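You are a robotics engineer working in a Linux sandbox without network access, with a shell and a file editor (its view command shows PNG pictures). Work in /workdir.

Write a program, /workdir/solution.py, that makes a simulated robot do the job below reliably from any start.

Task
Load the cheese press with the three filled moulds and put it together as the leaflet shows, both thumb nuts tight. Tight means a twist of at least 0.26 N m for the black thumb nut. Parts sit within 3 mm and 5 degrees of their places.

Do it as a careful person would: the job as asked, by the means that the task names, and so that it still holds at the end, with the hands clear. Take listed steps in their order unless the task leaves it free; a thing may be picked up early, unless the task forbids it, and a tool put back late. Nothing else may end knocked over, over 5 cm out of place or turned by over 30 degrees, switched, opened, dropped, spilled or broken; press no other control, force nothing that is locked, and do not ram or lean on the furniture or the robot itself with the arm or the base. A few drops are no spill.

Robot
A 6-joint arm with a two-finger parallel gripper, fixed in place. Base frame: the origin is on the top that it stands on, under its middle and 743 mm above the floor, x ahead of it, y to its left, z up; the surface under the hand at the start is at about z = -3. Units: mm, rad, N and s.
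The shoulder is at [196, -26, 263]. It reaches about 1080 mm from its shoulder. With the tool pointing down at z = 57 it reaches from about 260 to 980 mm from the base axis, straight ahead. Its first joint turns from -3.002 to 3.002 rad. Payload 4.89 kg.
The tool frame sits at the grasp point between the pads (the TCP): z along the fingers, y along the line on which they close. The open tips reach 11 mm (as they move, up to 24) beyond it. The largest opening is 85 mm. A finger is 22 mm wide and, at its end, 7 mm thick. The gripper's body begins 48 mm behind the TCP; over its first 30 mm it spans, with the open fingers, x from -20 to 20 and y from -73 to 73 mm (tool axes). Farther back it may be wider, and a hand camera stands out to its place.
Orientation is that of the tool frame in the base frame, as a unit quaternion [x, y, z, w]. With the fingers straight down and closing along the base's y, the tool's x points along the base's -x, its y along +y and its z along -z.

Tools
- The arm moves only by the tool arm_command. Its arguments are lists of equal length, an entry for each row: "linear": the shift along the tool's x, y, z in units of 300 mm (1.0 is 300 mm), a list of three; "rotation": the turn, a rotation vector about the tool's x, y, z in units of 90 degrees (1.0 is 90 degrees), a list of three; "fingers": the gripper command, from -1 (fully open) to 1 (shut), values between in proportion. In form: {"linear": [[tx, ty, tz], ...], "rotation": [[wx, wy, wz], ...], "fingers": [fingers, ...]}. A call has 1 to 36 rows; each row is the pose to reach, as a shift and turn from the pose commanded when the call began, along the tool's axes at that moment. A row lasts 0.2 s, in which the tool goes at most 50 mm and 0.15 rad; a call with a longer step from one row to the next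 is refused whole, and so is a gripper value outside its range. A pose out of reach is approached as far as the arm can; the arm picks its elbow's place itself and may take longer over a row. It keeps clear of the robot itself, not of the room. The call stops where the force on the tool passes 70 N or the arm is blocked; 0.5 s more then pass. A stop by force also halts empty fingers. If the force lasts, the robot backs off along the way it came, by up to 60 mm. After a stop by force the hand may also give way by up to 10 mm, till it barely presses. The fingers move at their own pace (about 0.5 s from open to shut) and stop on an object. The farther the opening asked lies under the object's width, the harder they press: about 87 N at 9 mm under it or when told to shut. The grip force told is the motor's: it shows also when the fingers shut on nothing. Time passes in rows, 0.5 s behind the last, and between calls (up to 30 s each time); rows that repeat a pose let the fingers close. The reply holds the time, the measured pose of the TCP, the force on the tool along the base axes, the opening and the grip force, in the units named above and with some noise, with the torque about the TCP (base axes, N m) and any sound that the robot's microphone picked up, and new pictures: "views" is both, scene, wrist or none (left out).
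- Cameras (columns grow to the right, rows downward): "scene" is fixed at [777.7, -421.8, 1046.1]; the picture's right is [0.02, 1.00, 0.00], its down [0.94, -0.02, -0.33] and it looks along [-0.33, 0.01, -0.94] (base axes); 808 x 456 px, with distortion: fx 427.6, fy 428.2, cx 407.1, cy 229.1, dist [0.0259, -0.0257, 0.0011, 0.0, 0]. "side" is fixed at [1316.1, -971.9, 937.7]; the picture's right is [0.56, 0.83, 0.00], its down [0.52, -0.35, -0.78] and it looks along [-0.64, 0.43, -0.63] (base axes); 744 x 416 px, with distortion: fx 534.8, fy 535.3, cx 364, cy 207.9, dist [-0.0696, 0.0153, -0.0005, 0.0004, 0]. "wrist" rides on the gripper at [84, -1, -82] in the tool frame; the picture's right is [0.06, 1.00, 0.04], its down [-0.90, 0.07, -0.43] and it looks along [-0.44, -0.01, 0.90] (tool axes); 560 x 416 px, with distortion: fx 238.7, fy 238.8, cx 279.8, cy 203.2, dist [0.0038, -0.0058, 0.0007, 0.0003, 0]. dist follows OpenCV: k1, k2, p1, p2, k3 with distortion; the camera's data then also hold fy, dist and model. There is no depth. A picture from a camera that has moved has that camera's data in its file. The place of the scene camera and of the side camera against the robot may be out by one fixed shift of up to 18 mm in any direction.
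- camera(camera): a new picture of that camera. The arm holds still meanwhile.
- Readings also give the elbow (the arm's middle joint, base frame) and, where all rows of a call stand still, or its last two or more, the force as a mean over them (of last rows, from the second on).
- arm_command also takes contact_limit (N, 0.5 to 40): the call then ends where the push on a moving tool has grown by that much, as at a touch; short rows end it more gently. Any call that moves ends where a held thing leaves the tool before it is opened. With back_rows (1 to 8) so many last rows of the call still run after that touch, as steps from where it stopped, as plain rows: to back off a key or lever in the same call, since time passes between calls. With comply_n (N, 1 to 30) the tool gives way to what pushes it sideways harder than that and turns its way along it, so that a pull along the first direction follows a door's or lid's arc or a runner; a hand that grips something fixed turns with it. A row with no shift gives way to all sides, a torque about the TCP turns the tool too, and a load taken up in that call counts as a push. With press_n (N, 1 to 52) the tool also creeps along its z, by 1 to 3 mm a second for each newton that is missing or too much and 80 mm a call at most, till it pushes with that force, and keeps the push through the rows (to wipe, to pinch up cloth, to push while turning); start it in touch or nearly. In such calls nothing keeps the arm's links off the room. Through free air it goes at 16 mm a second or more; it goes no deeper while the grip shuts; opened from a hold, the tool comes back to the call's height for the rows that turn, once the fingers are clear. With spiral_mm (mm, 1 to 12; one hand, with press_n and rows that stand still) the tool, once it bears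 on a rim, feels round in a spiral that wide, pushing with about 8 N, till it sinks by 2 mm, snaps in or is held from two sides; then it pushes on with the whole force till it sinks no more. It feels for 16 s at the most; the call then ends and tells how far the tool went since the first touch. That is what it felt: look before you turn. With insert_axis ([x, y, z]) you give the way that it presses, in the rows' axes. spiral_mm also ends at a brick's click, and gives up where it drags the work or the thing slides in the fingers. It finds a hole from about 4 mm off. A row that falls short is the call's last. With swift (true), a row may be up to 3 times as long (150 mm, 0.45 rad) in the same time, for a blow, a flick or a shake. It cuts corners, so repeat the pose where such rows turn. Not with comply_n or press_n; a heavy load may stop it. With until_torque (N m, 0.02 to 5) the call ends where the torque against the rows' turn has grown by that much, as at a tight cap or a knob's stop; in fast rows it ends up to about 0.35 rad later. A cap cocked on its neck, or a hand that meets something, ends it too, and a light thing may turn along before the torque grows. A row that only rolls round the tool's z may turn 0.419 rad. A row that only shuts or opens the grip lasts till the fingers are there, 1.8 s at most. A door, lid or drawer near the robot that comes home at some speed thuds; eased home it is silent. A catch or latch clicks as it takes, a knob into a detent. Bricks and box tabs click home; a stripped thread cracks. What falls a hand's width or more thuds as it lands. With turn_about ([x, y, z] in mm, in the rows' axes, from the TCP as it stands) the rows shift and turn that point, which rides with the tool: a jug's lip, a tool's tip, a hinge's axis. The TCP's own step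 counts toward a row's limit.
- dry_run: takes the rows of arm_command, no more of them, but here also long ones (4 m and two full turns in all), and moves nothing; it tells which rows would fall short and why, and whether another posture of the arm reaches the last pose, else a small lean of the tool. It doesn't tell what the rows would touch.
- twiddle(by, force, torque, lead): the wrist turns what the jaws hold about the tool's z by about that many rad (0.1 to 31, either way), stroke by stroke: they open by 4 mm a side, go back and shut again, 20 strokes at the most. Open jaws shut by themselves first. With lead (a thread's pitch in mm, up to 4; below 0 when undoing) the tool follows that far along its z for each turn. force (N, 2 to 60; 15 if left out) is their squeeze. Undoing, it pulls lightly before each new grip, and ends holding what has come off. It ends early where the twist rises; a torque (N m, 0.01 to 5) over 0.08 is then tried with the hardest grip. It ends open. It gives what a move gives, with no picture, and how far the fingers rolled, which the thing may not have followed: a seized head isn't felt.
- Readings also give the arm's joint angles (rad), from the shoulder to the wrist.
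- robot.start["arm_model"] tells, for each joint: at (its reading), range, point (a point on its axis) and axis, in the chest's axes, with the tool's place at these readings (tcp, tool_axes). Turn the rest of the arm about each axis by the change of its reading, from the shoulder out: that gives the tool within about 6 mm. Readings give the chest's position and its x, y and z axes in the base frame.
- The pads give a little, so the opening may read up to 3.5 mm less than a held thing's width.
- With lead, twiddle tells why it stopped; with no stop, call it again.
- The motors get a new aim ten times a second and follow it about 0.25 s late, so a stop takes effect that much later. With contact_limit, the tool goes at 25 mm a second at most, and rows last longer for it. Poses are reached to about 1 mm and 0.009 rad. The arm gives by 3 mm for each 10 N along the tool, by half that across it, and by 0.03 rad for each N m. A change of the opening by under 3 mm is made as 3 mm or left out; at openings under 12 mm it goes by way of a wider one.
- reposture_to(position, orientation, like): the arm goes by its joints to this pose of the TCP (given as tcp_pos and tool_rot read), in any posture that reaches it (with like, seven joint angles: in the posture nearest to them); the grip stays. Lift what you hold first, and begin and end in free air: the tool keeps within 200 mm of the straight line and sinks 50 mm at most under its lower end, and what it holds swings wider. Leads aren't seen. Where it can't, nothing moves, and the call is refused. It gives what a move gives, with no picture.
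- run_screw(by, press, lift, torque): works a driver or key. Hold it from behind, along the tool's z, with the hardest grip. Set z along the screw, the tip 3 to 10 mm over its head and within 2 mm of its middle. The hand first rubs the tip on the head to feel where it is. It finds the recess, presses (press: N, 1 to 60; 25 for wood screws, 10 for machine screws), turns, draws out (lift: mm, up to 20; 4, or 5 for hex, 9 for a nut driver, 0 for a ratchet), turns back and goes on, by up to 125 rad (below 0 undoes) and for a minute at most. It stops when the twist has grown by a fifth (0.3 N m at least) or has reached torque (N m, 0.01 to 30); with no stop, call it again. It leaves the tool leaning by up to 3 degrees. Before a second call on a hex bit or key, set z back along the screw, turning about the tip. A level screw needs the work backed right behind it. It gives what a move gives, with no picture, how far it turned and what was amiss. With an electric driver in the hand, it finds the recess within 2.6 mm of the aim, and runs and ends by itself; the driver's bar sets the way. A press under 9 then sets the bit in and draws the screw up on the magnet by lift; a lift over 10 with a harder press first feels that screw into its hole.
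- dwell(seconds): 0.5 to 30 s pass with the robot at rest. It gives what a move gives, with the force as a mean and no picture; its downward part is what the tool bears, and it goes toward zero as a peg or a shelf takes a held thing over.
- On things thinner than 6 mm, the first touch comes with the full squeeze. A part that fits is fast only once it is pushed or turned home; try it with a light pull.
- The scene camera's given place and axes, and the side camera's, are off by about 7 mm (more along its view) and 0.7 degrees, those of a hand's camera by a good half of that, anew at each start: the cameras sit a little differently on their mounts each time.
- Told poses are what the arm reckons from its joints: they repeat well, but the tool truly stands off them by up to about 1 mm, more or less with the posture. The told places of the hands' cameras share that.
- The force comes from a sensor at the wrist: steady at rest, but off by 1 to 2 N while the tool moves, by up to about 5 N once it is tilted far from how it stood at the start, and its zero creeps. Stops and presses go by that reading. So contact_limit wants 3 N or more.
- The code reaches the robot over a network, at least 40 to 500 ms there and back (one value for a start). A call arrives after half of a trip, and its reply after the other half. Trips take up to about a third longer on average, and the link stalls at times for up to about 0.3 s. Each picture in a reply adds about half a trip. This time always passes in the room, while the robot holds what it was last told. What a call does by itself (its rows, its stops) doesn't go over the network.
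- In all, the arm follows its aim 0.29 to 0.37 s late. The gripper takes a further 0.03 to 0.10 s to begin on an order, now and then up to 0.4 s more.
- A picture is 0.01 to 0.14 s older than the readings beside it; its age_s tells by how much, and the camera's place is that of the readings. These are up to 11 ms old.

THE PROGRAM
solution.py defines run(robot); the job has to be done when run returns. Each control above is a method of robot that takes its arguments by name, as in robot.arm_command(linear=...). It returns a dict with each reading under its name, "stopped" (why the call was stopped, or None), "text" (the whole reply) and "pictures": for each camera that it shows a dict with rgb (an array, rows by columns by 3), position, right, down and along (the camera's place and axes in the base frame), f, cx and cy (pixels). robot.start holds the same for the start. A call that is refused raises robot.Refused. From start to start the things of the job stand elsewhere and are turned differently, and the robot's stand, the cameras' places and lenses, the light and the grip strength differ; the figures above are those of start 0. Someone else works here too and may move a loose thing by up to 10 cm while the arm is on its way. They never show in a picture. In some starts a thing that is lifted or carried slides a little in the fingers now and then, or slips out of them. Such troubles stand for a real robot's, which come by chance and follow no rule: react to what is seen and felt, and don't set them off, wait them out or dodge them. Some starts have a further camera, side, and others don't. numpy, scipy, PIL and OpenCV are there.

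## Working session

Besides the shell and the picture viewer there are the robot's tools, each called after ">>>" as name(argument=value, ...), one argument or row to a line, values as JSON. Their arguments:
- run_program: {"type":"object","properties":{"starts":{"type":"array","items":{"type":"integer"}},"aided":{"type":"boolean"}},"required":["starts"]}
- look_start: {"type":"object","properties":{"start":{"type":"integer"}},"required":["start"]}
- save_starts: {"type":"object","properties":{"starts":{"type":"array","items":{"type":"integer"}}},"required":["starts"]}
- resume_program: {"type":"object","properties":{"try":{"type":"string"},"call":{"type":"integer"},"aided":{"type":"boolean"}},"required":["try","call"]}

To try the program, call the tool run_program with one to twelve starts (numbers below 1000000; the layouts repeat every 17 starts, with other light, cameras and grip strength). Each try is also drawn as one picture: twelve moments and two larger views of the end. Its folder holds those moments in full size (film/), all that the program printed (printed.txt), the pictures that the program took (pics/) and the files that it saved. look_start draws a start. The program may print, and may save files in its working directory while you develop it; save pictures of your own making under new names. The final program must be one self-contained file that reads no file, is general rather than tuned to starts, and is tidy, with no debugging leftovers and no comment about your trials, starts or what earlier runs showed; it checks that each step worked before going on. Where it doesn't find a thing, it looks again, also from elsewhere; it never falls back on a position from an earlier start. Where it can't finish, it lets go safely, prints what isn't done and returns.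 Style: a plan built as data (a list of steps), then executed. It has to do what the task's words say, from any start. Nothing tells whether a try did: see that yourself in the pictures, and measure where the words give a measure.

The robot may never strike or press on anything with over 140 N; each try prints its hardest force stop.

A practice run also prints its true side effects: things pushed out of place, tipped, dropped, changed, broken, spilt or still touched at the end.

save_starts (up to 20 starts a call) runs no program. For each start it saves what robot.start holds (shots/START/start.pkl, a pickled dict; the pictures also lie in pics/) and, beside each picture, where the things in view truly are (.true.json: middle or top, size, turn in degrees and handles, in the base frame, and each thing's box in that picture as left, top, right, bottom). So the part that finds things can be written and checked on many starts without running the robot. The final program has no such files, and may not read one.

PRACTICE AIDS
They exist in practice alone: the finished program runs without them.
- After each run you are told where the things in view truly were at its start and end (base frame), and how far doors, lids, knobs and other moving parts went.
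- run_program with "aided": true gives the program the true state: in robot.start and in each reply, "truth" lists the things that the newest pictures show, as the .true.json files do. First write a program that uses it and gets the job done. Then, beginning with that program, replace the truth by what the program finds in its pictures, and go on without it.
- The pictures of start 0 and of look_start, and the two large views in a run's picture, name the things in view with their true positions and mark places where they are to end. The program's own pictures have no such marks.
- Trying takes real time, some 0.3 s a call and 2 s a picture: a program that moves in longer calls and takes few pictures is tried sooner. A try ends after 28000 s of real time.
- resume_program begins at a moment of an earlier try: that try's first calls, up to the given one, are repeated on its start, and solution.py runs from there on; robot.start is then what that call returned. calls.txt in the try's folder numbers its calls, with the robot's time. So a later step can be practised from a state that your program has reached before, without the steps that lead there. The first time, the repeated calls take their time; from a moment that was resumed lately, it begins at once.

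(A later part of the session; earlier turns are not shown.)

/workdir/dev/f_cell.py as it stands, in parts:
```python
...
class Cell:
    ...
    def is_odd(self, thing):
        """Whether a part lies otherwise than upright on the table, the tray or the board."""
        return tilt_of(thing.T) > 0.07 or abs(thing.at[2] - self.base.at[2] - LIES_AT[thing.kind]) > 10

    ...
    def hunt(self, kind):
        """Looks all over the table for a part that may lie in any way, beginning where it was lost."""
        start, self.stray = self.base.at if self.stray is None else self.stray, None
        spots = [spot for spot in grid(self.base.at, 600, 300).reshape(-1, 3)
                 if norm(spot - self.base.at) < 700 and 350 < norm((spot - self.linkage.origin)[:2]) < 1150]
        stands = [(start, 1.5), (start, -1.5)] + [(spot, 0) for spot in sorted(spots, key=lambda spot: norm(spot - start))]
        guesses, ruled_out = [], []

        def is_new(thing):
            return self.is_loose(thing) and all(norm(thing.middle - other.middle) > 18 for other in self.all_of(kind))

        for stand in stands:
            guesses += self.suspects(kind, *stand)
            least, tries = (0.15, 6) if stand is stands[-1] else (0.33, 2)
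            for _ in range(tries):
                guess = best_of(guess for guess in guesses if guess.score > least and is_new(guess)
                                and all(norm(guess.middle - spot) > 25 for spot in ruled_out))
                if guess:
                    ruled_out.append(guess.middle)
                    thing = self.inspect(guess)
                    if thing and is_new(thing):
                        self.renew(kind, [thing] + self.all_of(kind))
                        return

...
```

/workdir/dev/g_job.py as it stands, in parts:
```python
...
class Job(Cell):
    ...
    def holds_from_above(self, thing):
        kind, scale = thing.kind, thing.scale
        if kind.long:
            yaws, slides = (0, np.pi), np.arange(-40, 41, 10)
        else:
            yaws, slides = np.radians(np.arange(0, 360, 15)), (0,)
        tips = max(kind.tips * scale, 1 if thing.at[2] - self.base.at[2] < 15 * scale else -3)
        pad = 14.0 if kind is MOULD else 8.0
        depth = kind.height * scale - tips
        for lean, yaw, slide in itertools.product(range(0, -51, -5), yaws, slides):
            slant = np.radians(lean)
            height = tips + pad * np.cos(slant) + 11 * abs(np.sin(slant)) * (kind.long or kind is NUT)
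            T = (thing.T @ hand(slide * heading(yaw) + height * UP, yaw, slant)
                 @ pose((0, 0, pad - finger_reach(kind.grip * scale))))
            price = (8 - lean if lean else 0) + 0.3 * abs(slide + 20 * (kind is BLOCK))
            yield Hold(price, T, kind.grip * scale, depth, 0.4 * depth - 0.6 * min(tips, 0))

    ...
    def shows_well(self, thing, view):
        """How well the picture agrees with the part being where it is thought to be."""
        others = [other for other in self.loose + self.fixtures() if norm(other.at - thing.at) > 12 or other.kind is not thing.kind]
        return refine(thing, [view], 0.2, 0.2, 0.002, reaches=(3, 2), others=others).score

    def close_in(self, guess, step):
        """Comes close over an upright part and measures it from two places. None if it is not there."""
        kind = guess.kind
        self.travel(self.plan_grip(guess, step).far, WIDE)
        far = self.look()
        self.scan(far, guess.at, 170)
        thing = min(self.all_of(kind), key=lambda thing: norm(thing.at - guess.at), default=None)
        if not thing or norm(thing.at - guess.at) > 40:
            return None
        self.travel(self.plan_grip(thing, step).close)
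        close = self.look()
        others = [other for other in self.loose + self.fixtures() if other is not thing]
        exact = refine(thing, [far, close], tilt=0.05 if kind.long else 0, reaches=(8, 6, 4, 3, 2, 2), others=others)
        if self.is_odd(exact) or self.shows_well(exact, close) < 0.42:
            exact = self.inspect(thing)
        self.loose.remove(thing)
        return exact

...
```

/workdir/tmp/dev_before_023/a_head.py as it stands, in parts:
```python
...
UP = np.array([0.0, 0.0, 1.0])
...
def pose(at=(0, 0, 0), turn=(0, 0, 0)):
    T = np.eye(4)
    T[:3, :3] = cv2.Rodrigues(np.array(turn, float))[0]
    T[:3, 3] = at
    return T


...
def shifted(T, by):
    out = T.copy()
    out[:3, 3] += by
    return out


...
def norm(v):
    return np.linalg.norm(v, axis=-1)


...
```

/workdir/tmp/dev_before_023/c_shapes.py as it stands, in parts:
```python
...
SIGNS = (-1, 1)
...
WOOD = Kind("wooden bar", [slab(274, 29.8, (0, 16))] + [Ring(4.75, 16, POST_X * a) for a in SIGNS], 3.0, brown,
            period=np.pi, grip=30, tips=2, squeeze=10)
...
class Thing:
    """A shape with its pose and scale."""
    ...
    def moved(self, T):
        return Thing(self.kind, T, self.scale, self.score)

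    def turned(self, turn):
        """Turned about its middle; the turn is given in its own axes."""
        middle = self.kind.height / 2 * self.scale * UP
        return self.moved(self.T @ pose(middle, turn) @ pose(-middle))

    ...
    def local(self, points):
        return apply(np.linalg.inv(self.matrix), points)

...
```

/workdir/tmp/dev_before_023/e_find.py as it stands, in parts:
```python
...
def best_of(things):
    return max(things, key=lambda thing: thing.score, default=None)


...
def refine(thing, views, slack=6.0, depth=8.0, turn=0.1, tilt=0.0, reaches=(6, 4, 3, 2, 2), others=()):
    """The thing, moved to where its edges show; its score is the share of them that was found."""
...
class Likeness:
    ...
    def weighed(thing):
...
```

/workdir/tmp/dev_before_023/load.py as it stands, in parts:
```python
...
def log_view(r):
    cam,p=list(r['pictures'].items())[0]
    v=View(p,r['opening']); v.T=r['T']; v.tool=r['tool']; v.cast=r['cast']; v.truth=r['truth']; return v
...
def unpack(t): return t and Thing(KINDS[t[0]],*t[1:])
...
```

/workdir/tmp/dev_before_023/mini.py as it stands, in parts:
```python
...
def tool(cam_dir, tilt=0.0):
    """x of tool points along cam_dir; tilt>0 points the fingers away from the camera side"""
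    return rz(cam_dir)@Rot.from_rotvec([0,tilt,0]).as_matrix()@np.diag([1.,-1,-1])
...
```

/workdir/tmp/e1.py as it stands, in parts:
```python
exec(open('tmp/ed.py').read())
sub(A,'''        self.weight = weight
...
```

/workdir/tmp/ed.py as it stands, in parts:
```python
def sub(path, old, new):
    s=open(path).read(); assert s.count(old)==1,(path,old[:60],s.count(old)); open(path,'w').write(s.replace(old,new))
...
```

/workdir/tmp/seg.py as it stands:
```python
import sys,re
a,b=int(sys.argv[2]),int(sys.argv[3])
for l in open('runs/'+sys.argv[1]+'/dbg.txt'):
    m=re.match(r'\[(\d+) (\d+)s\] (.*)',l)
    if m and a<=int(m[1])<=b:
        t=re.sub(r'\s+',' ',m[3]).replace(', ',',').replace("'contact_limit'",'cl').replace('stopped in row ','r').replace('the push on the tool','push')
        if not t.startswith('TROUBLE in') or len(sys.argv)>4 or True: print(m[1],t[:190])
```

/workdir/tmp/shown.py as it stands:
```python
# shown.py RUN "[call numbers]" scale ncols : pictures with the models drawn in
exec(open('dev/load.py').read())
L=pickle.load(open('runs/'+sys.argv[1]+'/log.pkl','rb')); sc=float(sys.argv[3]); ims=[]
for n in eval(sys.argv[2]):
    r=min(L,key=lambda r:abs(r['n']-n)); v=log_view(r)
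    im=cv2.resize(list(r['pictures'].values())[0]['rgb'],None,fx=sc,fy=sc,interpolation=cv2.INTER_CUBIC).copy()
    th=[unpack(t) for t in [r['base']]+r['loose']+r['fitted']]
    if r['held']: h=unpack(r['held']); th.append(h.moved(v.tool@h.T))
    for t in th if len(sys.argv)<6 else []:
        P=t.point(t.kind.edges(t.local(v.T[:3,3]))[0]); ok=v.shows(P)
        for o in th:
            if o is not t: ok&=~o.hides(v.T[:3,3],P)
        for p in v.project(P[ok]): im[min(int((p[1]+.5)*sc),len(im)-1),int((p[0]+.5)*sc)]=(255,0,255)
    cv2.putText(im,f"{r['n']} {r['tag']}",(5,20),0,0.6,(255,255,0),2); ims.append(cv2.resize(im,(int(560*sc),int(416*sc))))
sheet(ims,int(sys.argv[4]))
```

View /workdir/tmp/o.png

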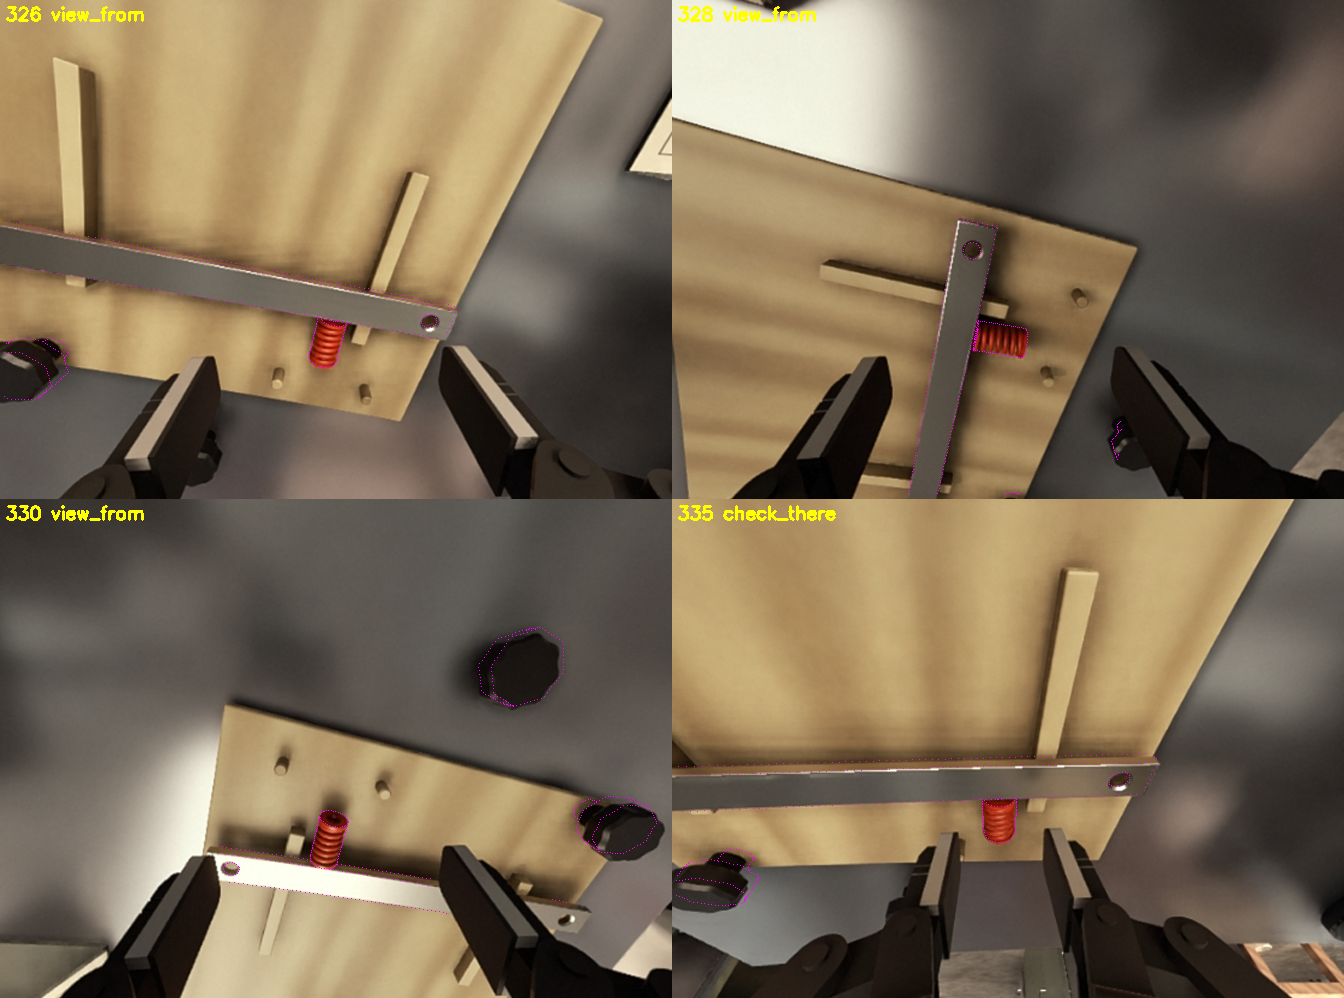

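```bash
cd /workdir && python3 tmp/seg.py 023_start42 335 480 | grep -vE "^[0-9]+  \. " | cut -c1-190; python3 tmp/story.py runs/023_start42 | grep wooden | cut -c400-
```

```text
338  hold True 
338 held wooden bar [ 0.2 0. 25.4] yaw 180.0 tilt 179.9 sc 0.75 seen d [-0.35 0. 0.2 ] r [ 0. -0.1 -0.01] sc 0.75
339 TROUBLE in travel the arm was stopped on its way (INJECTED: the held thing left the tool)
339 TROUBLE in line_up the arm was stopped on its way (INJECTED: the held thing left the tool)
339 TROUBLE in seat the arm was stopped on its way (INJECTED: the held thing left the tool)
339 TROUBLE in fit the arm was stopped on its way (INJECTED: the held thing left the tool)
343 suspects [ 541.03 -232.38 162.13] [([530.0,-198.0,14.0],0.61),([534.0,-213.0,14.0],0.59),([537.0,-180.0,14.0],0.55),([525.0,-207.0,40.0],0.51),([536.0,-184.0,8.0],0.5)]
351 inspect hunt wooden bar [ 529.1 -205.5 14.5] yaw 171.3 tilt 90.0 sc 0.61 -> None 
359 inspect hunt wooden bar [ 523.7 -214.5 40.5] yaw 171.3 tilt 90.0 sc 0.51 -> None 
361 suspects [ 541.03 -232.38 162.13] [([537.0,-162.0,14.0],0.74),([534.0,-186.0,8.0],0.65),([536.0,-175.0,14.0],0.61),([536.0,-159.0,40.0],0.59),([543.0,-34.0,14.0],0.56)]
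369 inspect hunt wooden bar [ 536.1 -169.5 14.5] yaw 169.5 tilt 90.0 sc 0.74 -> None 
377 inspect hunt wooden bar [ 534.3 -165.9 40.5] yaw 169.5 tilt 90.0 sc 0.59 -> None 
379 suspects [ 565.15 -138.38 -3.38] [([535.0,-164.0,14.0],0.74),([536.0,-185.0,8.0],0.6),([535.0,-178.0,14.0],0.6),([531.0,-160.0,40.0],0.59),([518.0,-156.0,40.0],0.58)]
387 inspect hunt wooden bar [533.4 -39.5 14.5] yaw 171.3 tilt 90.0 sc 0.57 -> None 
389 suspects [ 565.15 -438.38 -3.38] [([533.0,-217.0,14.0],0.63),([520.0,-224.0,40.0],0.5),([545.0,-217.0,14.0],0.48),([535.0,-201.0,14.0],0.47),([536.0,-224.0,40.0],0.45)]
391 suspects [ 865.15 -138.38 -3.38] [([671.0,-99.0,14.0],0.35),([656.0,-92.0,8.0],0.34),([674.0,-110.0,40.0],0.3),([662.0,-86.0,34.0],0.26),([674.0,-97.0,40.0],0.24)]
399 inspect hunt wooden bar [663.3 -98.7 14.5] yaw 89.1 tilt 90.0 sc 0.35 -> None 
401 suspects [ 265.15 -438.38 -3.38] []
403 suspects [ 865.15 -438.38 -3.38] []
405 suspects [565.15 161.62 -3.38] [([536.0,-26.0,14.0],0.73),([540.0,-17.0,40.0],0.56),([520.0,-13.0,40.0],0.49),([491.0,-18.0,14.0],0.45),([470.0,-6.0,40.0],0.42)]
413 inspect hunt wooden bar [538.8 -23.9 40.5] yaw 171.3 tilt 90.0 sc 0.56 -> None 
421 inspect hunt wooden bar [490.2 -25.7 14.5] yaw 171.3 tilt 90.0 sc 0.45 -> None 
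423 suspects [ 565.15 -738.38 -3.38] []
431 inspect hunt wooden bar [468.6 -13.1 40.5] yaw 171.3 tilt 90.0 sc 0.42 -> None 
433 suspects [865.15 161.62 -3.38] []
435 suspects [ 265.15 -738.38 -3.38] []
437 suspects [ 865.15 -738.38 -3.38] []
438 TROUBLE in travel the arm fell short of a pose
438 suspects [ -34.85 -438.38 -3.38] []
438 suspects [1165.15 -138.38 -3.38] []
440 suspects [ -34.85 -738.38 -3.38] []
440 suspects [ 265.15 -1038.38 -3.38] []
448 inspect hunt wooden bar [ 666.9 -109.5 40.5] yaw 89.1 tilt 90.0 sc 0.30 -> None 
456 inspect hunt wooden bar [ 505.7 -176.2 26.6] yaw 169.5 tilt 0.0 sc 0.27 -> wooden bar [ 525.8 -182.4 4.7] yaw 170.1 tilt 1.9 sc 0.61 
456  grip wooden bar 2.0 lean 0 w 28 open 46 depth 13 slack 5.2
456  grip wooden bar 2.0 lean 0 w 28 open 46 depth 13 slack 5.2
458 scan + ['wooden bar [ 527.2 -184. 11.1] yaw 169.9 tilt 1.7 sc 0.57','steel bar [541.2 -51.9 17.3] yaw 170.7 tilt 0.6 sc 0.53'] - []
458  grip wooden bar 0.0 lean 2 w 28 open 46 depth 13 slack 5.2
460  shows close_in wooden bar 0.65
460 approach wooden bar [ 531.6 -184.2 5.3] yaw 170.0 tilt 0.0 sc 0.65
460  grip wooden bar 0.0 lean 0 w 28 open 46 depth 13 slack 5.2
462  shows check_there wooden bar 0.54
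464  shows check_there wooden bar 0.48
469  hold True 
469 held wooden bar [ 0.1 -0. 25.1] yaw -0.0 tilt 180.0 sc 0.65 seen d [-0.02 -0.03 0.05] r [-0. -0.01 -0.01] sc 0.26
471  hold True 
471  base True d [ 0.01 -0.25 -0. ] r [0. 0. 0.] sc 0.56 [0.56,0.3]
473 lowered 67.0 wooden bar [ 0.25 -0.2 67.01] F [ 0.9 -0.1 1. ]
476 lowered 67.1 wooden bar [-0.09 0.9 67.11] F [ 0.3 -0.1 0.7]
479 lowered 66.9 wooden bar [-0.31 -1.89 66.9 ] F [ 0.9 -0.7 0.5]
.5
```

```bash
cd /workdir && python3 tmp/shown.py 023_start42 "[343,363,365,460,464,471]" 0.95 3; cat dev/e_find.py | sed -n '/^def search_long/,$p'
```

```text
def search_long(view, kind, scale, *where):
    """Like search, but also for the wooden bar standing on its edge."""
    found = search(view, kind, scale, *where)
    if kind is WOOD:
        on_edge = Kind(kind.name, [slab(kind.length, kind.height, (0, kind.width))], kind.spacing, kind.colour, period=np.pi)
        roll = pose(np.array([0, kind.height, kind.width]) / 2 * scale, (np.pi / 2, 0, 0))
        found += [Thing(kind, thing.T @ roll, scale, thing.score) for thing in search(view, on_edge, scale, *where)]
    return found


def right_way_round(thing, view):
    """From -1 to 1: whether a mould's drain holes, or a nut's thread, show at the end where they belong."""
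    eye = thing.local(view.T[:3, 3])

    def shade(points):
        return np.log(view.sample(view.project(thing.point(points)))[..., 2] + 8)

    if thing.kind is MOULD:
        wall = 25 * heading(np.arctan2(eye[1], eye[0]) + np.linspace(-0.7, 0.7, 30)) + np.arange(12)[:, None, None] * UP
        foot, mouth = (np.abs(np.diff(shade(wall + z * UP), 2)).mean() + 1e-4 for z in (7, 42))
        return np.clip(np.log(foot / mouth), -1, 1)
    if thing.kind is NUT:
        rim, hole = (np.median(shade(radius * heading(np.arange(24) * np.pi / 12))) for radius in (6, 2.5))
        return ramp(-unit(eye)[2], 0.35, 0.6) * np.clip(4 * (rim - hole) - 1, -1, 1)
    return 0.0


def measure_round(guess, views, others, floor):
    """The pose of a round part that lies in any way near the guess."""
    kind = guess.kind
    likenesses = [Likeness(view, kind, guess.middle) for view in views]

    def slide(thing, shifts):
        scores = np.mean([likeness(thing, thing.middle + shifts) for likeness in likenesses], 0)
        scores *= ramp(thing.lowest() + shifts[:, 2] - floor, -10, -4)
        return Thing(kind, shifted(thing.T, shifts[scores.argmax()]), thing.scale, scores.max())

    wide = np.array(list(itertools.product(range(-27, 28, 3), range(-27, 28, 3), range(-20, 25, 4))))
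    fine = np.array(list(itertools.product(np.arange(-3, 4) * 1.5, repeat=3)))
    found = [slide(thing, wide) for thing in attitudes(kind, guess.scale, guess.middle, range(0, max(kind.rests) + 1, 30))]
    fits = []
    for thing in sorted(found, key=lambda thing: -thing.score)[:8]:
        for step in (0.2, 0.2, 0.1):
            thing = best_of(slide(thing.turned((x, y, 0)), fine) for x, y in itertools.product((-step, 0, step), repeat=2))
        fits.append(best_of(refine(thing.turned((0, 0, spin)), views, 3, 3, 0.2, 0.2, (reach, 4, 3, 3, 2, 2), others)
                            for spin in np.unique(kind.period * np.arange(3) / 3) for reach in (3, 7)))
    if kind in (MOULD, NUT):
        widest, best = max(kind.solids, key=lambda solid: solid.radius), best_of(fits)
        reverse = best.moved(best.T @ pose(sum(widest.z) * best.scale * UP, (np.pi, 0, 0)))
        fits.append(refine(reverse, views, 3, 3, 0.2, 0.2, (3, 2, 2), others))
    for fit in fits:
        fit.score = (fit.score + slide(fit, fine).score) / 2 + 0.15 * np.mean([right_way_round(fit, view) for view in views])
    return best_of(fits)


def measure_long(guess, views, others, floor):
    """The pose of a long part that may lie aslant near the guess."""
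    kind = guess.kind
    tints = [kind.colour(*view.tones()).astype(np.float32) for view in views]

    def weighed(thing):
        spine = thing.middle + np.linspace(-0.45, 0.45, 25)[:, None] * kind.length * thing.matrix[:3, 0]
        shares = []
        for view, tint in zip(views, tints):
            seen = view.shows(spine) & ~np.any([other.hides(view.T[:3, 3], spine) for other in others], 0)
            shares.append(view.sample(view.project(spine), tint)[seen].sum() / max(seen.sum(), 10))
        thing.score *= ramp(max(shares), 0, 0.7) * ramp(thing.lowest() - floor, -10, -4)
        return thing

    rolls = (0, -0.5, 0.5) if kind is WOOD else (0,)
    starts = [guess.moved(shifted(guess.T, rise * UP)).turned(pitch * np.cross(UP, guess.T[:3, 0]) @ guess.T[:3, :3])
              .turned((roll, 0, 0)) for rise in (0, -10, 10) for pitch in (0, -0.1, 0.1) for roll in rolls]
    best = best_of(weighed(refine(start, views, 8, 8, 0.1, 0.12, (12, 9, 6, 4, 3, 2), others)) for start in starts)
    starts = [best.moved(best.T @ pose((slide, 0, 0))).turned((roll, 0, 0)) for slide in (0, -8, 8) for roll in (0, -0.2, 0.2)]
    best = best_of(weighed(refine(start, views, 6, 3, 0.05, 0.12, others=others)) for start in starts)
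    return best.turned((np.pi, 0, 0)) if best.T[2, 2] < 0 else best


def find_leaflet(views, base):
    """The leaflet on its stand, found by the dark panel at its lower right."""
    panel = LEAFLET.solids[1]
    middle = (panel.low + panel.high) / 2
    slope = pose(turn=(LEAFLET_SLOPE, 0, 0))
    level = base.at[2] + apply(slope, middle)[2]
    corners = np.array([[x, y, 0] for x, y in itertools.product(*zip(panel.low[:2], panel.high[:2]))])
    guesses = []
    for view in views:
        red, blue, light = view.tones()
        dark = (light < 0.55 * ndimage.maximum_filter(light, 25)) & (red < 0.0) & (red + blue < -0.12)
        dark = cv2.morphologyEx(dark.astype(np.uint8), cv2.MORPH_CLOSE, np.ones((5, 5)))
        for contour in cv2.findContours(dark, cv2.RETR_EXTERNAL, cv2.CHAIN_APPROX_SIMPLE)[0]:
            hull = cv2.convexHull(contour).astype(np.float32)
            area = cv2.contourArea(hull)
            if area < 400:
                continue
            moments = cv2.moments(hull)
            ray = view.rays([moments["m10"] / moments["m00"], moments["m01"] / moments["m00"]])[0]
            spot = view.T[:3, 3] + ray * (level - view.T[2, 3]) / min(ray[2], -1e-3)
            if not 130 < norm(spot - base.at) < 800:
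                continue
            for yaw in np.radians(np.arange(0, 360, 3)):
                T = upright((0, 0, 0), yaw) @ slope
                T = shifted(T, spot - apply(T, middle))
                if (view.T[:3, 3] - spot) @ T[:3, 2] > 0:
                    quad = cv2.convexHull(view.project(apply(T, corners)).astype(np.float32))
                    common = cv2.intersectConvexConvex(hull, quad)[0]
                    guesses.append((common / max(area + cv2.contourArea(quad) - common, area), T))
    tried, best = [], None
    for overlap, T in sorted(guesses, key=lambda guess: -guess[0]):
        if overlap < 0.5 or len(tried) == 6:
            break
        if any(np.abs(T - other)[:3, 3].max() < 10 for other in tried):
            continue
        tried.append(T)

        def trial(x, T=T):
            spot = apply(T, middle) * (1, 1, 0)
            return Thing(LEAFLET, upright(spot + (x[0], x[1], 0), x[2]) @ pose(-spot) @ T, 1 + x[3])

        fit = Fit(LEAFLET, views, lambda x, view: inverse(view.T) @ trial(x).matrix, (15, 15, 0.1, 0.04),
                  (12, 9, 7, 5, 4, 3))
        if fit.support > (best.score if best else 0.3):
            best = trial(fit.x)
            best.score = fit.support
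    return best
```

View /workdir/tmp/o.png

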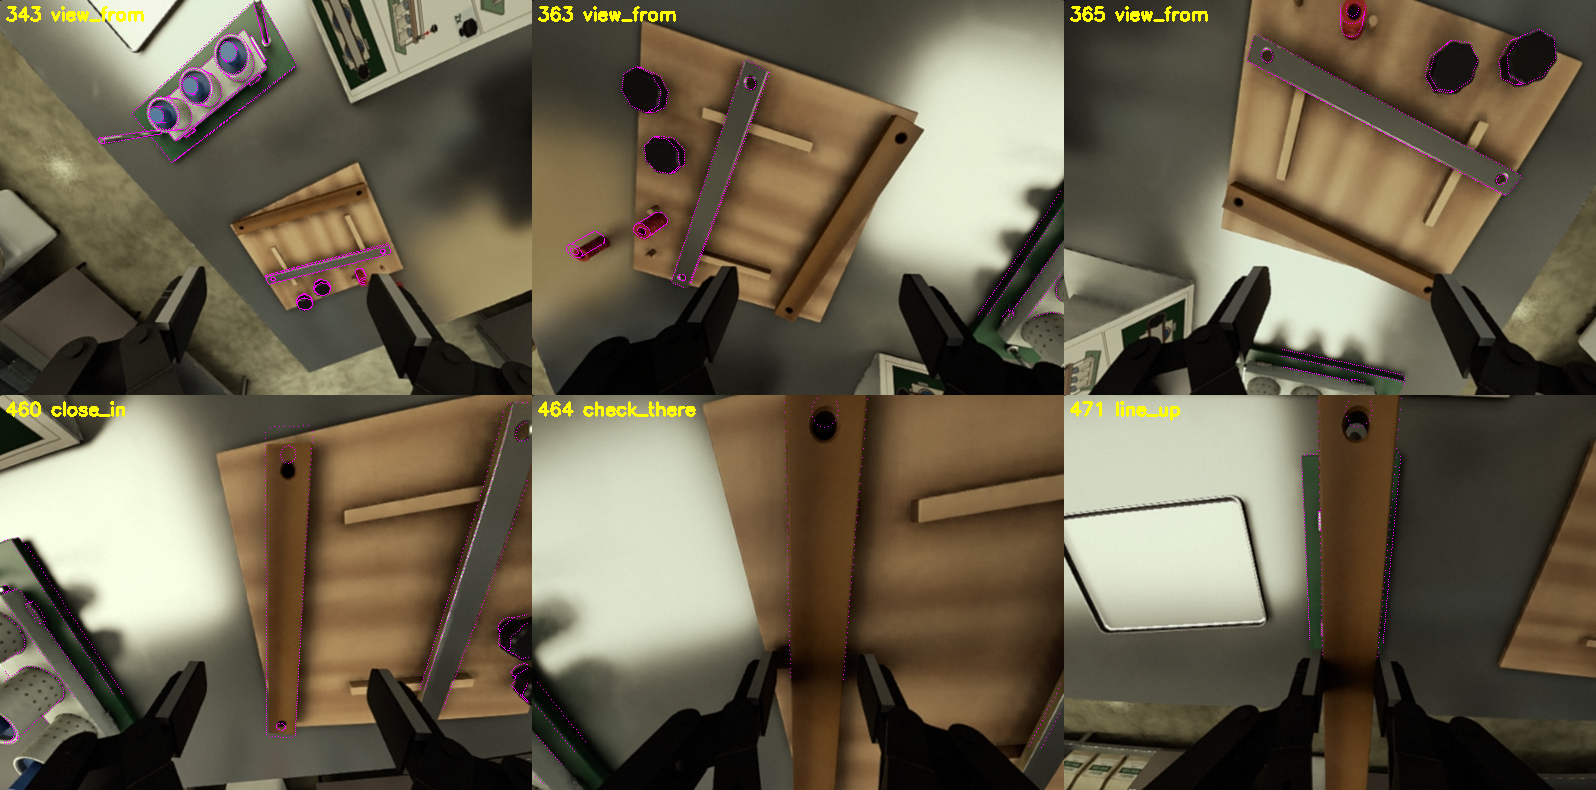

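```bash
cd /workdir && cat dev/load.py; sed -n '/^class Fit/,$p' dev/d_see.py; sed -n '/^class Thing/,$p' dev/c_shapes.py
```

```text
import pickle,glob,json,sys,time,os
for f in sorted(glob.glob('/workdir/dev/[a-z]_*.py')): exec(compile(open(f).read(),f,'exec'))
def reading_pose(r): return pose(r['tcp_pos'],Rotation.from_quat(r['tool_rot']).as_rotvec())
def wrist_views(L):
    V=[]
    for r in L:
        if 'wrist' in r['pictures']:
            v=View(r['pictures']['wrist'],r['opening']); v.tool=reading_pose(r); v.tag=r['tag']; v.truth=r.get('truth'); V.append(v)
    return V
def draw(m,k=3,size=None):
    im=cv2.resize(np.clip(m.view.rgb,0,255).astype(np.uint8),None,fx=k,fy=k,interpolation=cv2.INTER_CUBIC)
    for p,n,o,w in zip(m.pixels,m.normals,m.offset,m.weight):
        a=tuple(np.int32(np.round((p+.5)*k-.5))); b=tuple(np.int32(np.round((p+n*o+.5)*k-.5)))
        cv2.line(im,a,b,(255,255,0),1); cv2.circle(im,a,1,(255,0,255) if w>.4 else (0,255,255),-1)
    if size and len(m.pixels):
        c=(m.pixels.min(0)+m.pixels.max(0))/2*k; h=(np.ptp(m.pixels,axis=0).max()/2+10)*k
        f=size/(2*h); im=cv2.warpAffine(im,np.array([[f,0,-f*(c[0]-h)],[0,f,-f*(c[1]-h)]]),(size,size),flags=cv2.INTER_AREA)
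    elif size: im=cv2.resize(im,(size,size))
    return im
def sheet(ims,nc,name='tmp/o.png'):
    ims=list(ims)
    while len(ims)%nc: ims.append(ims[0]*0)
    cv2.imwrite(name,np.vstack([np.hstack(ims[i:i+nc]) for i in range(0,len(ims),nc)])[...,::-1])
def log_view(r):
    cam,p=list(r['pictures'].items())[0]
    v=View(p,r['opening']); v.T=r['T']; v.tool=r['tool']; v.cast=r['cast']; v.truth=r['truth']; return v
KINDS={k.name:k for k in (BASE,BLOCK,MOULD,FOLLOWER,WOOD,SPRING,STEEL,NUT,LEAFLET)}
def unpack(t): return t and Thing(KINDS[t[0]],*t[1:])
def kind_of(name): return next((k for w,k in (('nut',NUT),('spring',SPRING),('follower',FOLLOWER),('mould',MOULD),('steel top',STEEL),('wooden',WOOD),('block',BLOCK)) if w in name),None)
def crop(v,c,r,size):
    p=v.project(c); h=r*v.focal[0]/(apply(inverse(v.T),c)[2]); f=size/(2*h)
    M=np.array([[f,0,-f*(p[0]-h)],[0,f,-f*(p[1]-h)]])
    return cv2.warpAffine(np.clip(v.rgb,0,255).astype(np.uint8),M,(size,size),flags=cv2.INTER_CUBIC),M
class Fit:
    """Fits a shape's edges to views.

    place(x, view) gives the matrix from the shape to the camera; x is expected within spread of 0.
    """

    def __init__(self, shape, views, place, spread, reaches=(6, 4, 3, 2, 2), others=()):
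        spread = np.asarray(spread, float)
        free = np.flatnonzero(spread)
        self.x = np.zeros(len(spread))

        def errors(x):
            return np.concatenate([match.errors(place(x, match.view)) for match in self.matches])

        for reach in reaches:
            self.matches = [Match(shape, view, place(self.x, view), reach, others) for view in views]
            weight = np.concatenate([match.weight for match in self.matches])
            error = errors(self.x)
            slopes = np.stack([(errors(self.x + 0.01 * step) - error) * 100 for step in np.diag(spread)[free]], 1)
            change = np.zeros(len(free))
            for width in np.geomspace(reach, max(0.12 * reach, 0.35), 6):
                trust = weight / (1 + ((error + slopes @ change) / width) ** 2)
                change = -np.linalg.solve(slopes.T @ (slopes * trust[:, None]) + np.eye(len(free)),
                                          slopes.T @ (trust * error) + self.x[free] / spread[free])
            self.x[free] += change * spread[free]
        self.error = errors(self.x)
        share = np.concatenate([match.share for match in self.matches])
        self.amount = share.sum()
        self.support = (weight * np.exp(-(self.error / 1.2) ** 2)).sum() / max(self.amount, 8)

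class Thing:
    """A shape with its pose and scale."""

    def __init__(self, kind, T, scale, score=0.0):
        self.kind, self.T, self.scale, self.score = kind, T, scale, score
        self.at = T[:3, 3]
        self.matrix = T @ np.diag([scale, scale, scale, 1.0])
        self.middle = self.point(kind.height / 2 * UP)

    def moved(self, T):
        return Thing(self.kind, T, self.scale, self.score)

    def turned(self, turn):
        """Turned about its middle; the turn is given in its own axes."""
        middle = self.kind.height / 2 * self.scale * UP
        return self.moved(self.T @ pose(middle, turn) @ pose(-middle))

    def settled(self):
        """Without a tilt that is within the error of measuring it."""
        yaw, pitch, roll = Rotation.from_matrix(self.T[:3, :3]).as_euler("ZYX")
        if self.kind.long:
            spare = wrap(roll, np.pi / 2)
            pitch, roll = pitch * (abs(pitch) > 0.025), roll - spare * (abs(spare) < (10 / self.kind.width) ** 2)
        elif tilt_of(self.T) < 0.06:
            pitch = roll = 0.0
        top = self.kind.face * self.scale * UP
        return self.moved(pose(apply(self.T, top), Rotation.from_euler("ZYX", (yaw, pitch, roll)).as_rotvec()) @ pose(-top))

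    def lowest(self):
        return self.point(self.kind.skin)[:, 2].min()

    def point(self, local):
        return apply(self.matrix, local)

    def local(self, points):
        return apply(np.linalg.inv(self.matrix), points)

    def hides(self, eye, points):
        return self.kind.hides(self.local(eye), self.local(points))
```

```bash
cd /workdir && grep -n "^def refine" -A18 dev/e_find.py && python3 - <<'E'
exec(open('tmp/ed.py').read())
sub(E,'''    rolls = (0, -0.5, 0.5) if kind is WOOD else (0,)
    starts = [guess.moved(shifted(guess.T, rise * UP)).turned(pitch * np.cross(UP, guess.T[:3, 0]) @ guess.T[:3, :3])
              .turned((roll, 0, 0)) for rise in (0, -10, 10) for pitch in (0, -0.1, 0.1) for roll in rolls]
    best = best_of(weighed(refine(start, views, 8, 8, 0.1, 0.12, (12, 9, 6, 4, 3, 2), others)) for start in starts)
    starts = [best.moved(best.T @ pose((slide, 0, 0))).turned((roll, 0, 0)) for slide in (0, -8, 8) for roll in (0, -0.2, 0.2)]
''','''    across = np.cross(UP, guess.T[:3, 0])
    moves = [(rise * UP, pitch) for rise in (0, -10, 10) for pitch in (0, -0.1, 0.1)] + [(15 * sign * across, 0) for sign in SIGNS]
    starts = [guess.moved(shifted(guess.T, shift)).turned(pitch * across @ guess.T[:3, :3]).turned((roll, 0, 0))
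              for shift, pitch in moves for roll in ((0, -0.5, 0.5, np.pi / 2) if kind is WOOD else (0,))]
    best = best_of(weighed(refine(start, views, 8, 8, 0.1, 0.12, (12, 9, 6, 4, 3, 2), others)) for start in starts)
    starts = [start.turned((roll, 0, 0)) for start in best.slid() for roll in (0, -0.2, 0.2)]
''')
sub(E,"found += [Thing(kind, thing.T @ roll, scale, thing.score) for","found += [Thing(kind, thing.T @ roll, scale, 0.75 * thing.score) for")
sub(C,'''    def settled(self):''','''    def slid(self):
        """Guesses to start a fit from: only the ends of a long part tell its place along its length."""
        return [self.moved(self.T @ pose((slide, 0, 0))) for slide in ((0, -6, 6, -12, 12) if self.kind.long else (0,))]

    def settled(self):''')
sub(G,'''        if self.is_odd(exact) or self.shows_well(exact, close) < 0.42:''','''        if kind.long:
            exact = best_of(refine(start, [far, close], tilt=0.05, reaches=(6, 4, 3, 2, 2), others=others) for start in exact.slid())
        if self.is_odd(exact) or self.shows_well(exact, close) < 0.42:''')
sub(F,"all(norm(guess.middle - spot) > 25 for spot in ruled_out)","all(norm(guess.middle - spot) > 20 for spot in ruled_out)")
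E
cat > tmp/t_slid.py <<'E'
exec(open('dev/load.py').read())
for run in sorted(glob.glob('runs/02[123]_*')):
    L=pickle.load(open(run+'/log.pkl','rb'))
    ci=[r for r in L if r['tag']=='close_in']
    for a,b in zip(ci,ci[1:]):
        if b['n']-a['n']>4: continue
        far,close=log_view(a),log_view(b)
        loose=[unpack(t) for t in b['loose']]; fx=[unpack(t) for t in [b['base'],b['leaflet']]+b['fitted'] if t]
        if not loose: continue
        th=min(loose,key=lambda t:norm((t.at-close.tool[:3,3])[:2]))
        if not th.kind.long: continue
        others=[o for o in loose+fx if o is not th]
        ex=refine(th,[far,close],tilt=0.05,reaches=(8,6,4,3,2,2),others=others)
        al=[refine(s,[far,close],tilt=0.05,reaches=(6,4,3,2,2),others=others) for s in ex.slid()]
        be=best_of(al); d=ex.local(be.at)
        if norm(d)>0.6 or 0: print(run[5:],b['n'],th.kind.name,round(ex.score,2),d.round(1),[(round(ex.local(t.at)[0],1),round(t.score,2)) for t in al])
    del L
E
timeout 560 python3 tmp/t_slid.py 2>&1 | sed 's/np.float64//g'
```

```text
73:def refine(thing, views, slack=6.0, depth=8.0, turn=0.1, tilt=0.0, reaches=(6, 4, 3, 2, 2), others=()):
74-    """The thing, moved to where its edges show; its score is the share of them that was found."""
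75-    pivot = thing.point((0, 0, thing.kind.face))
76-
77-    def trial(x):
78-        return thing.moved(pose(pivot + x[:3], thing.T[:3, :3] @ x[3:]) @ pose(-pivot) @ thing.T)
79-
80-    spread = (slack, slack, depth, tilt, tilt, turn if thing.kind.period else 0)
81-    fit = Fit(thing.kind, views, lambda x, view: inverse(view.T) @ trial(x).matrix, spread, reaches, others)
82-    result = trial(fit.x)
83-    result.score = fit.support
84-    return result
85-
86-
87-def attitudes(kind, scale, middle, tilts, step=20):
88-    """The part around its middle, tipped by each of the tilts (degrees) toward all sides."""
89-    for tilt in np.radians(tilts):
90-        for yaw in np.linspace(0, 2 * np.pi, 1 + int(359 * np.sin(tilt) / step), endpoint=False):
91-            yield Thing(kind, upright(middle, yaw) @ pose(turn=(tilt, 0, 0)) @ pose(-kind.height / 2 * scale * UP), scale)
021_start33 263 steel bar 0.74 [10.5 -0.   3.2] [((-0.0), (0.74)), ((-0.1), (0.75)), ((5.3), (0.74)), ((-9.7), (0.66)), ((10.5), (0.75))]
022_start33 300 steel bar 0.71 [11.4 -0.1  2.8] [((0.0), (0.71)), ((-9.4), (0.63)), ((4.9), (0.71)), ((-9.7), (0.63)), ((11.4), (0.71))]
023_start42 460 wooden bar 0.65 [-3.2  0.1 -0.5] [((-3.2), (0.76)), ((-3.2), (0.76)), ((6.2), (0.6)), ((-13.5), (0.6)), ((11.6), (0.56))]
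023_start54 242 wooden bar 0.7 [ 1.5  0.  -0.3] [((1.4), (0.75)), ((1.1), (0.74)), ((1.5), (0.75)), ((-8.2), (0.65)), ((11.0), (0.61))]
023_start59 235 steel bar 0.78 [-0.4  0.1  1.2] [((-0.4), (0.78)), ((-8.9), (0.7)), ((10.1), (0.66)), ((-9.6), (0.63)), ((10.4), (0.65))]
```

```bash
cd /workdir && python3 tmp/shown.py 022_start33 "[298,300]" 1.3 2; python3 tmp/seg.py 022_start33 296 320 | grep -vE "^[0-9]+  \. " | cut -c1-150
```

```text
296  base True d [ 0.19 0.6 -0. ] r [ 0. 0. -0.05] sc 0.53 [0.53,0.53]
296  sits True d [-0.28 0.08 0.5 ] r [0. 0. 0.] sc 0.53
296 === STEP fit steel bar 0.0 real 667
296  grip steel bar 0.8 lean 0 w 23 open 41 depth 9 slack 5.5
296  grip steel bar 0.8 lean 0 w 23 open 41 depth 9 slack 5.5
298 scan + ['steel bar [587.9 3.9 17.4] yaw 1.0 tilt 0.6 sc 0.59','thumb nut [604.5 65.9 2.3] yaw 33.9 tilt 0.0 sc 0.79','thumb nut [705.4 78.2 4.4] y
298  grip steel bar 0.0 lean -1 w 23 open 41 depth 9 slack 5.5
300  shows close_in steel bar 0.76
300 approach steel bar [587.7 3.6 18.1] yaw 1.1 tilt 0.0 sc 0.71
300  grip steel bar 0.0 lean 0 w 23 open 41 depth 9 slack 5.5
302  shows check_there steel bar 0.78
304  shows check_there steel bar 0.74
309  hold True 
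309 held steel bar [ 0.6 0. 20.9] yaw -0.0 tilt 179.9 sc 0.71 seen d [-0. -0.03 0.04] r [ 0. -0.01 -0.01] sc 0.61
311  hold True 
311  base True d [-0.16 0.84 -0. ] r [ 0. 0. -0.1] sc 0.72 [0.72,0.72]
314 lowered 2.0 steel bar [-0.81 -0.45 2.05] F [-1.32 1.15 6.55]
317  base True d [-0.03 -0.06 -0. ] r [ 0. 0. -0.2] sc 0.69 [0.69,0.69]
317  sits True d [ 0.58 -0.03 -0.55] r [0. 0. 0.46] sc 0.61
317 === STEP feel stack 0.0 real 744
320 felt top 156.81 off -0.08
320 === STEP mount thumb nut -122.0 real 760
320  grip thumb nut 0.1 lean 0 w 36 open 54 depth 12 slack 4.8
320  grip thumb nut 0.1 lean 0 w 36 open 54 depth 12 slack 4.8
320  grip thumb nut 0.1 lean 0 w 36 open 54 depth 12 slack 4.8
```

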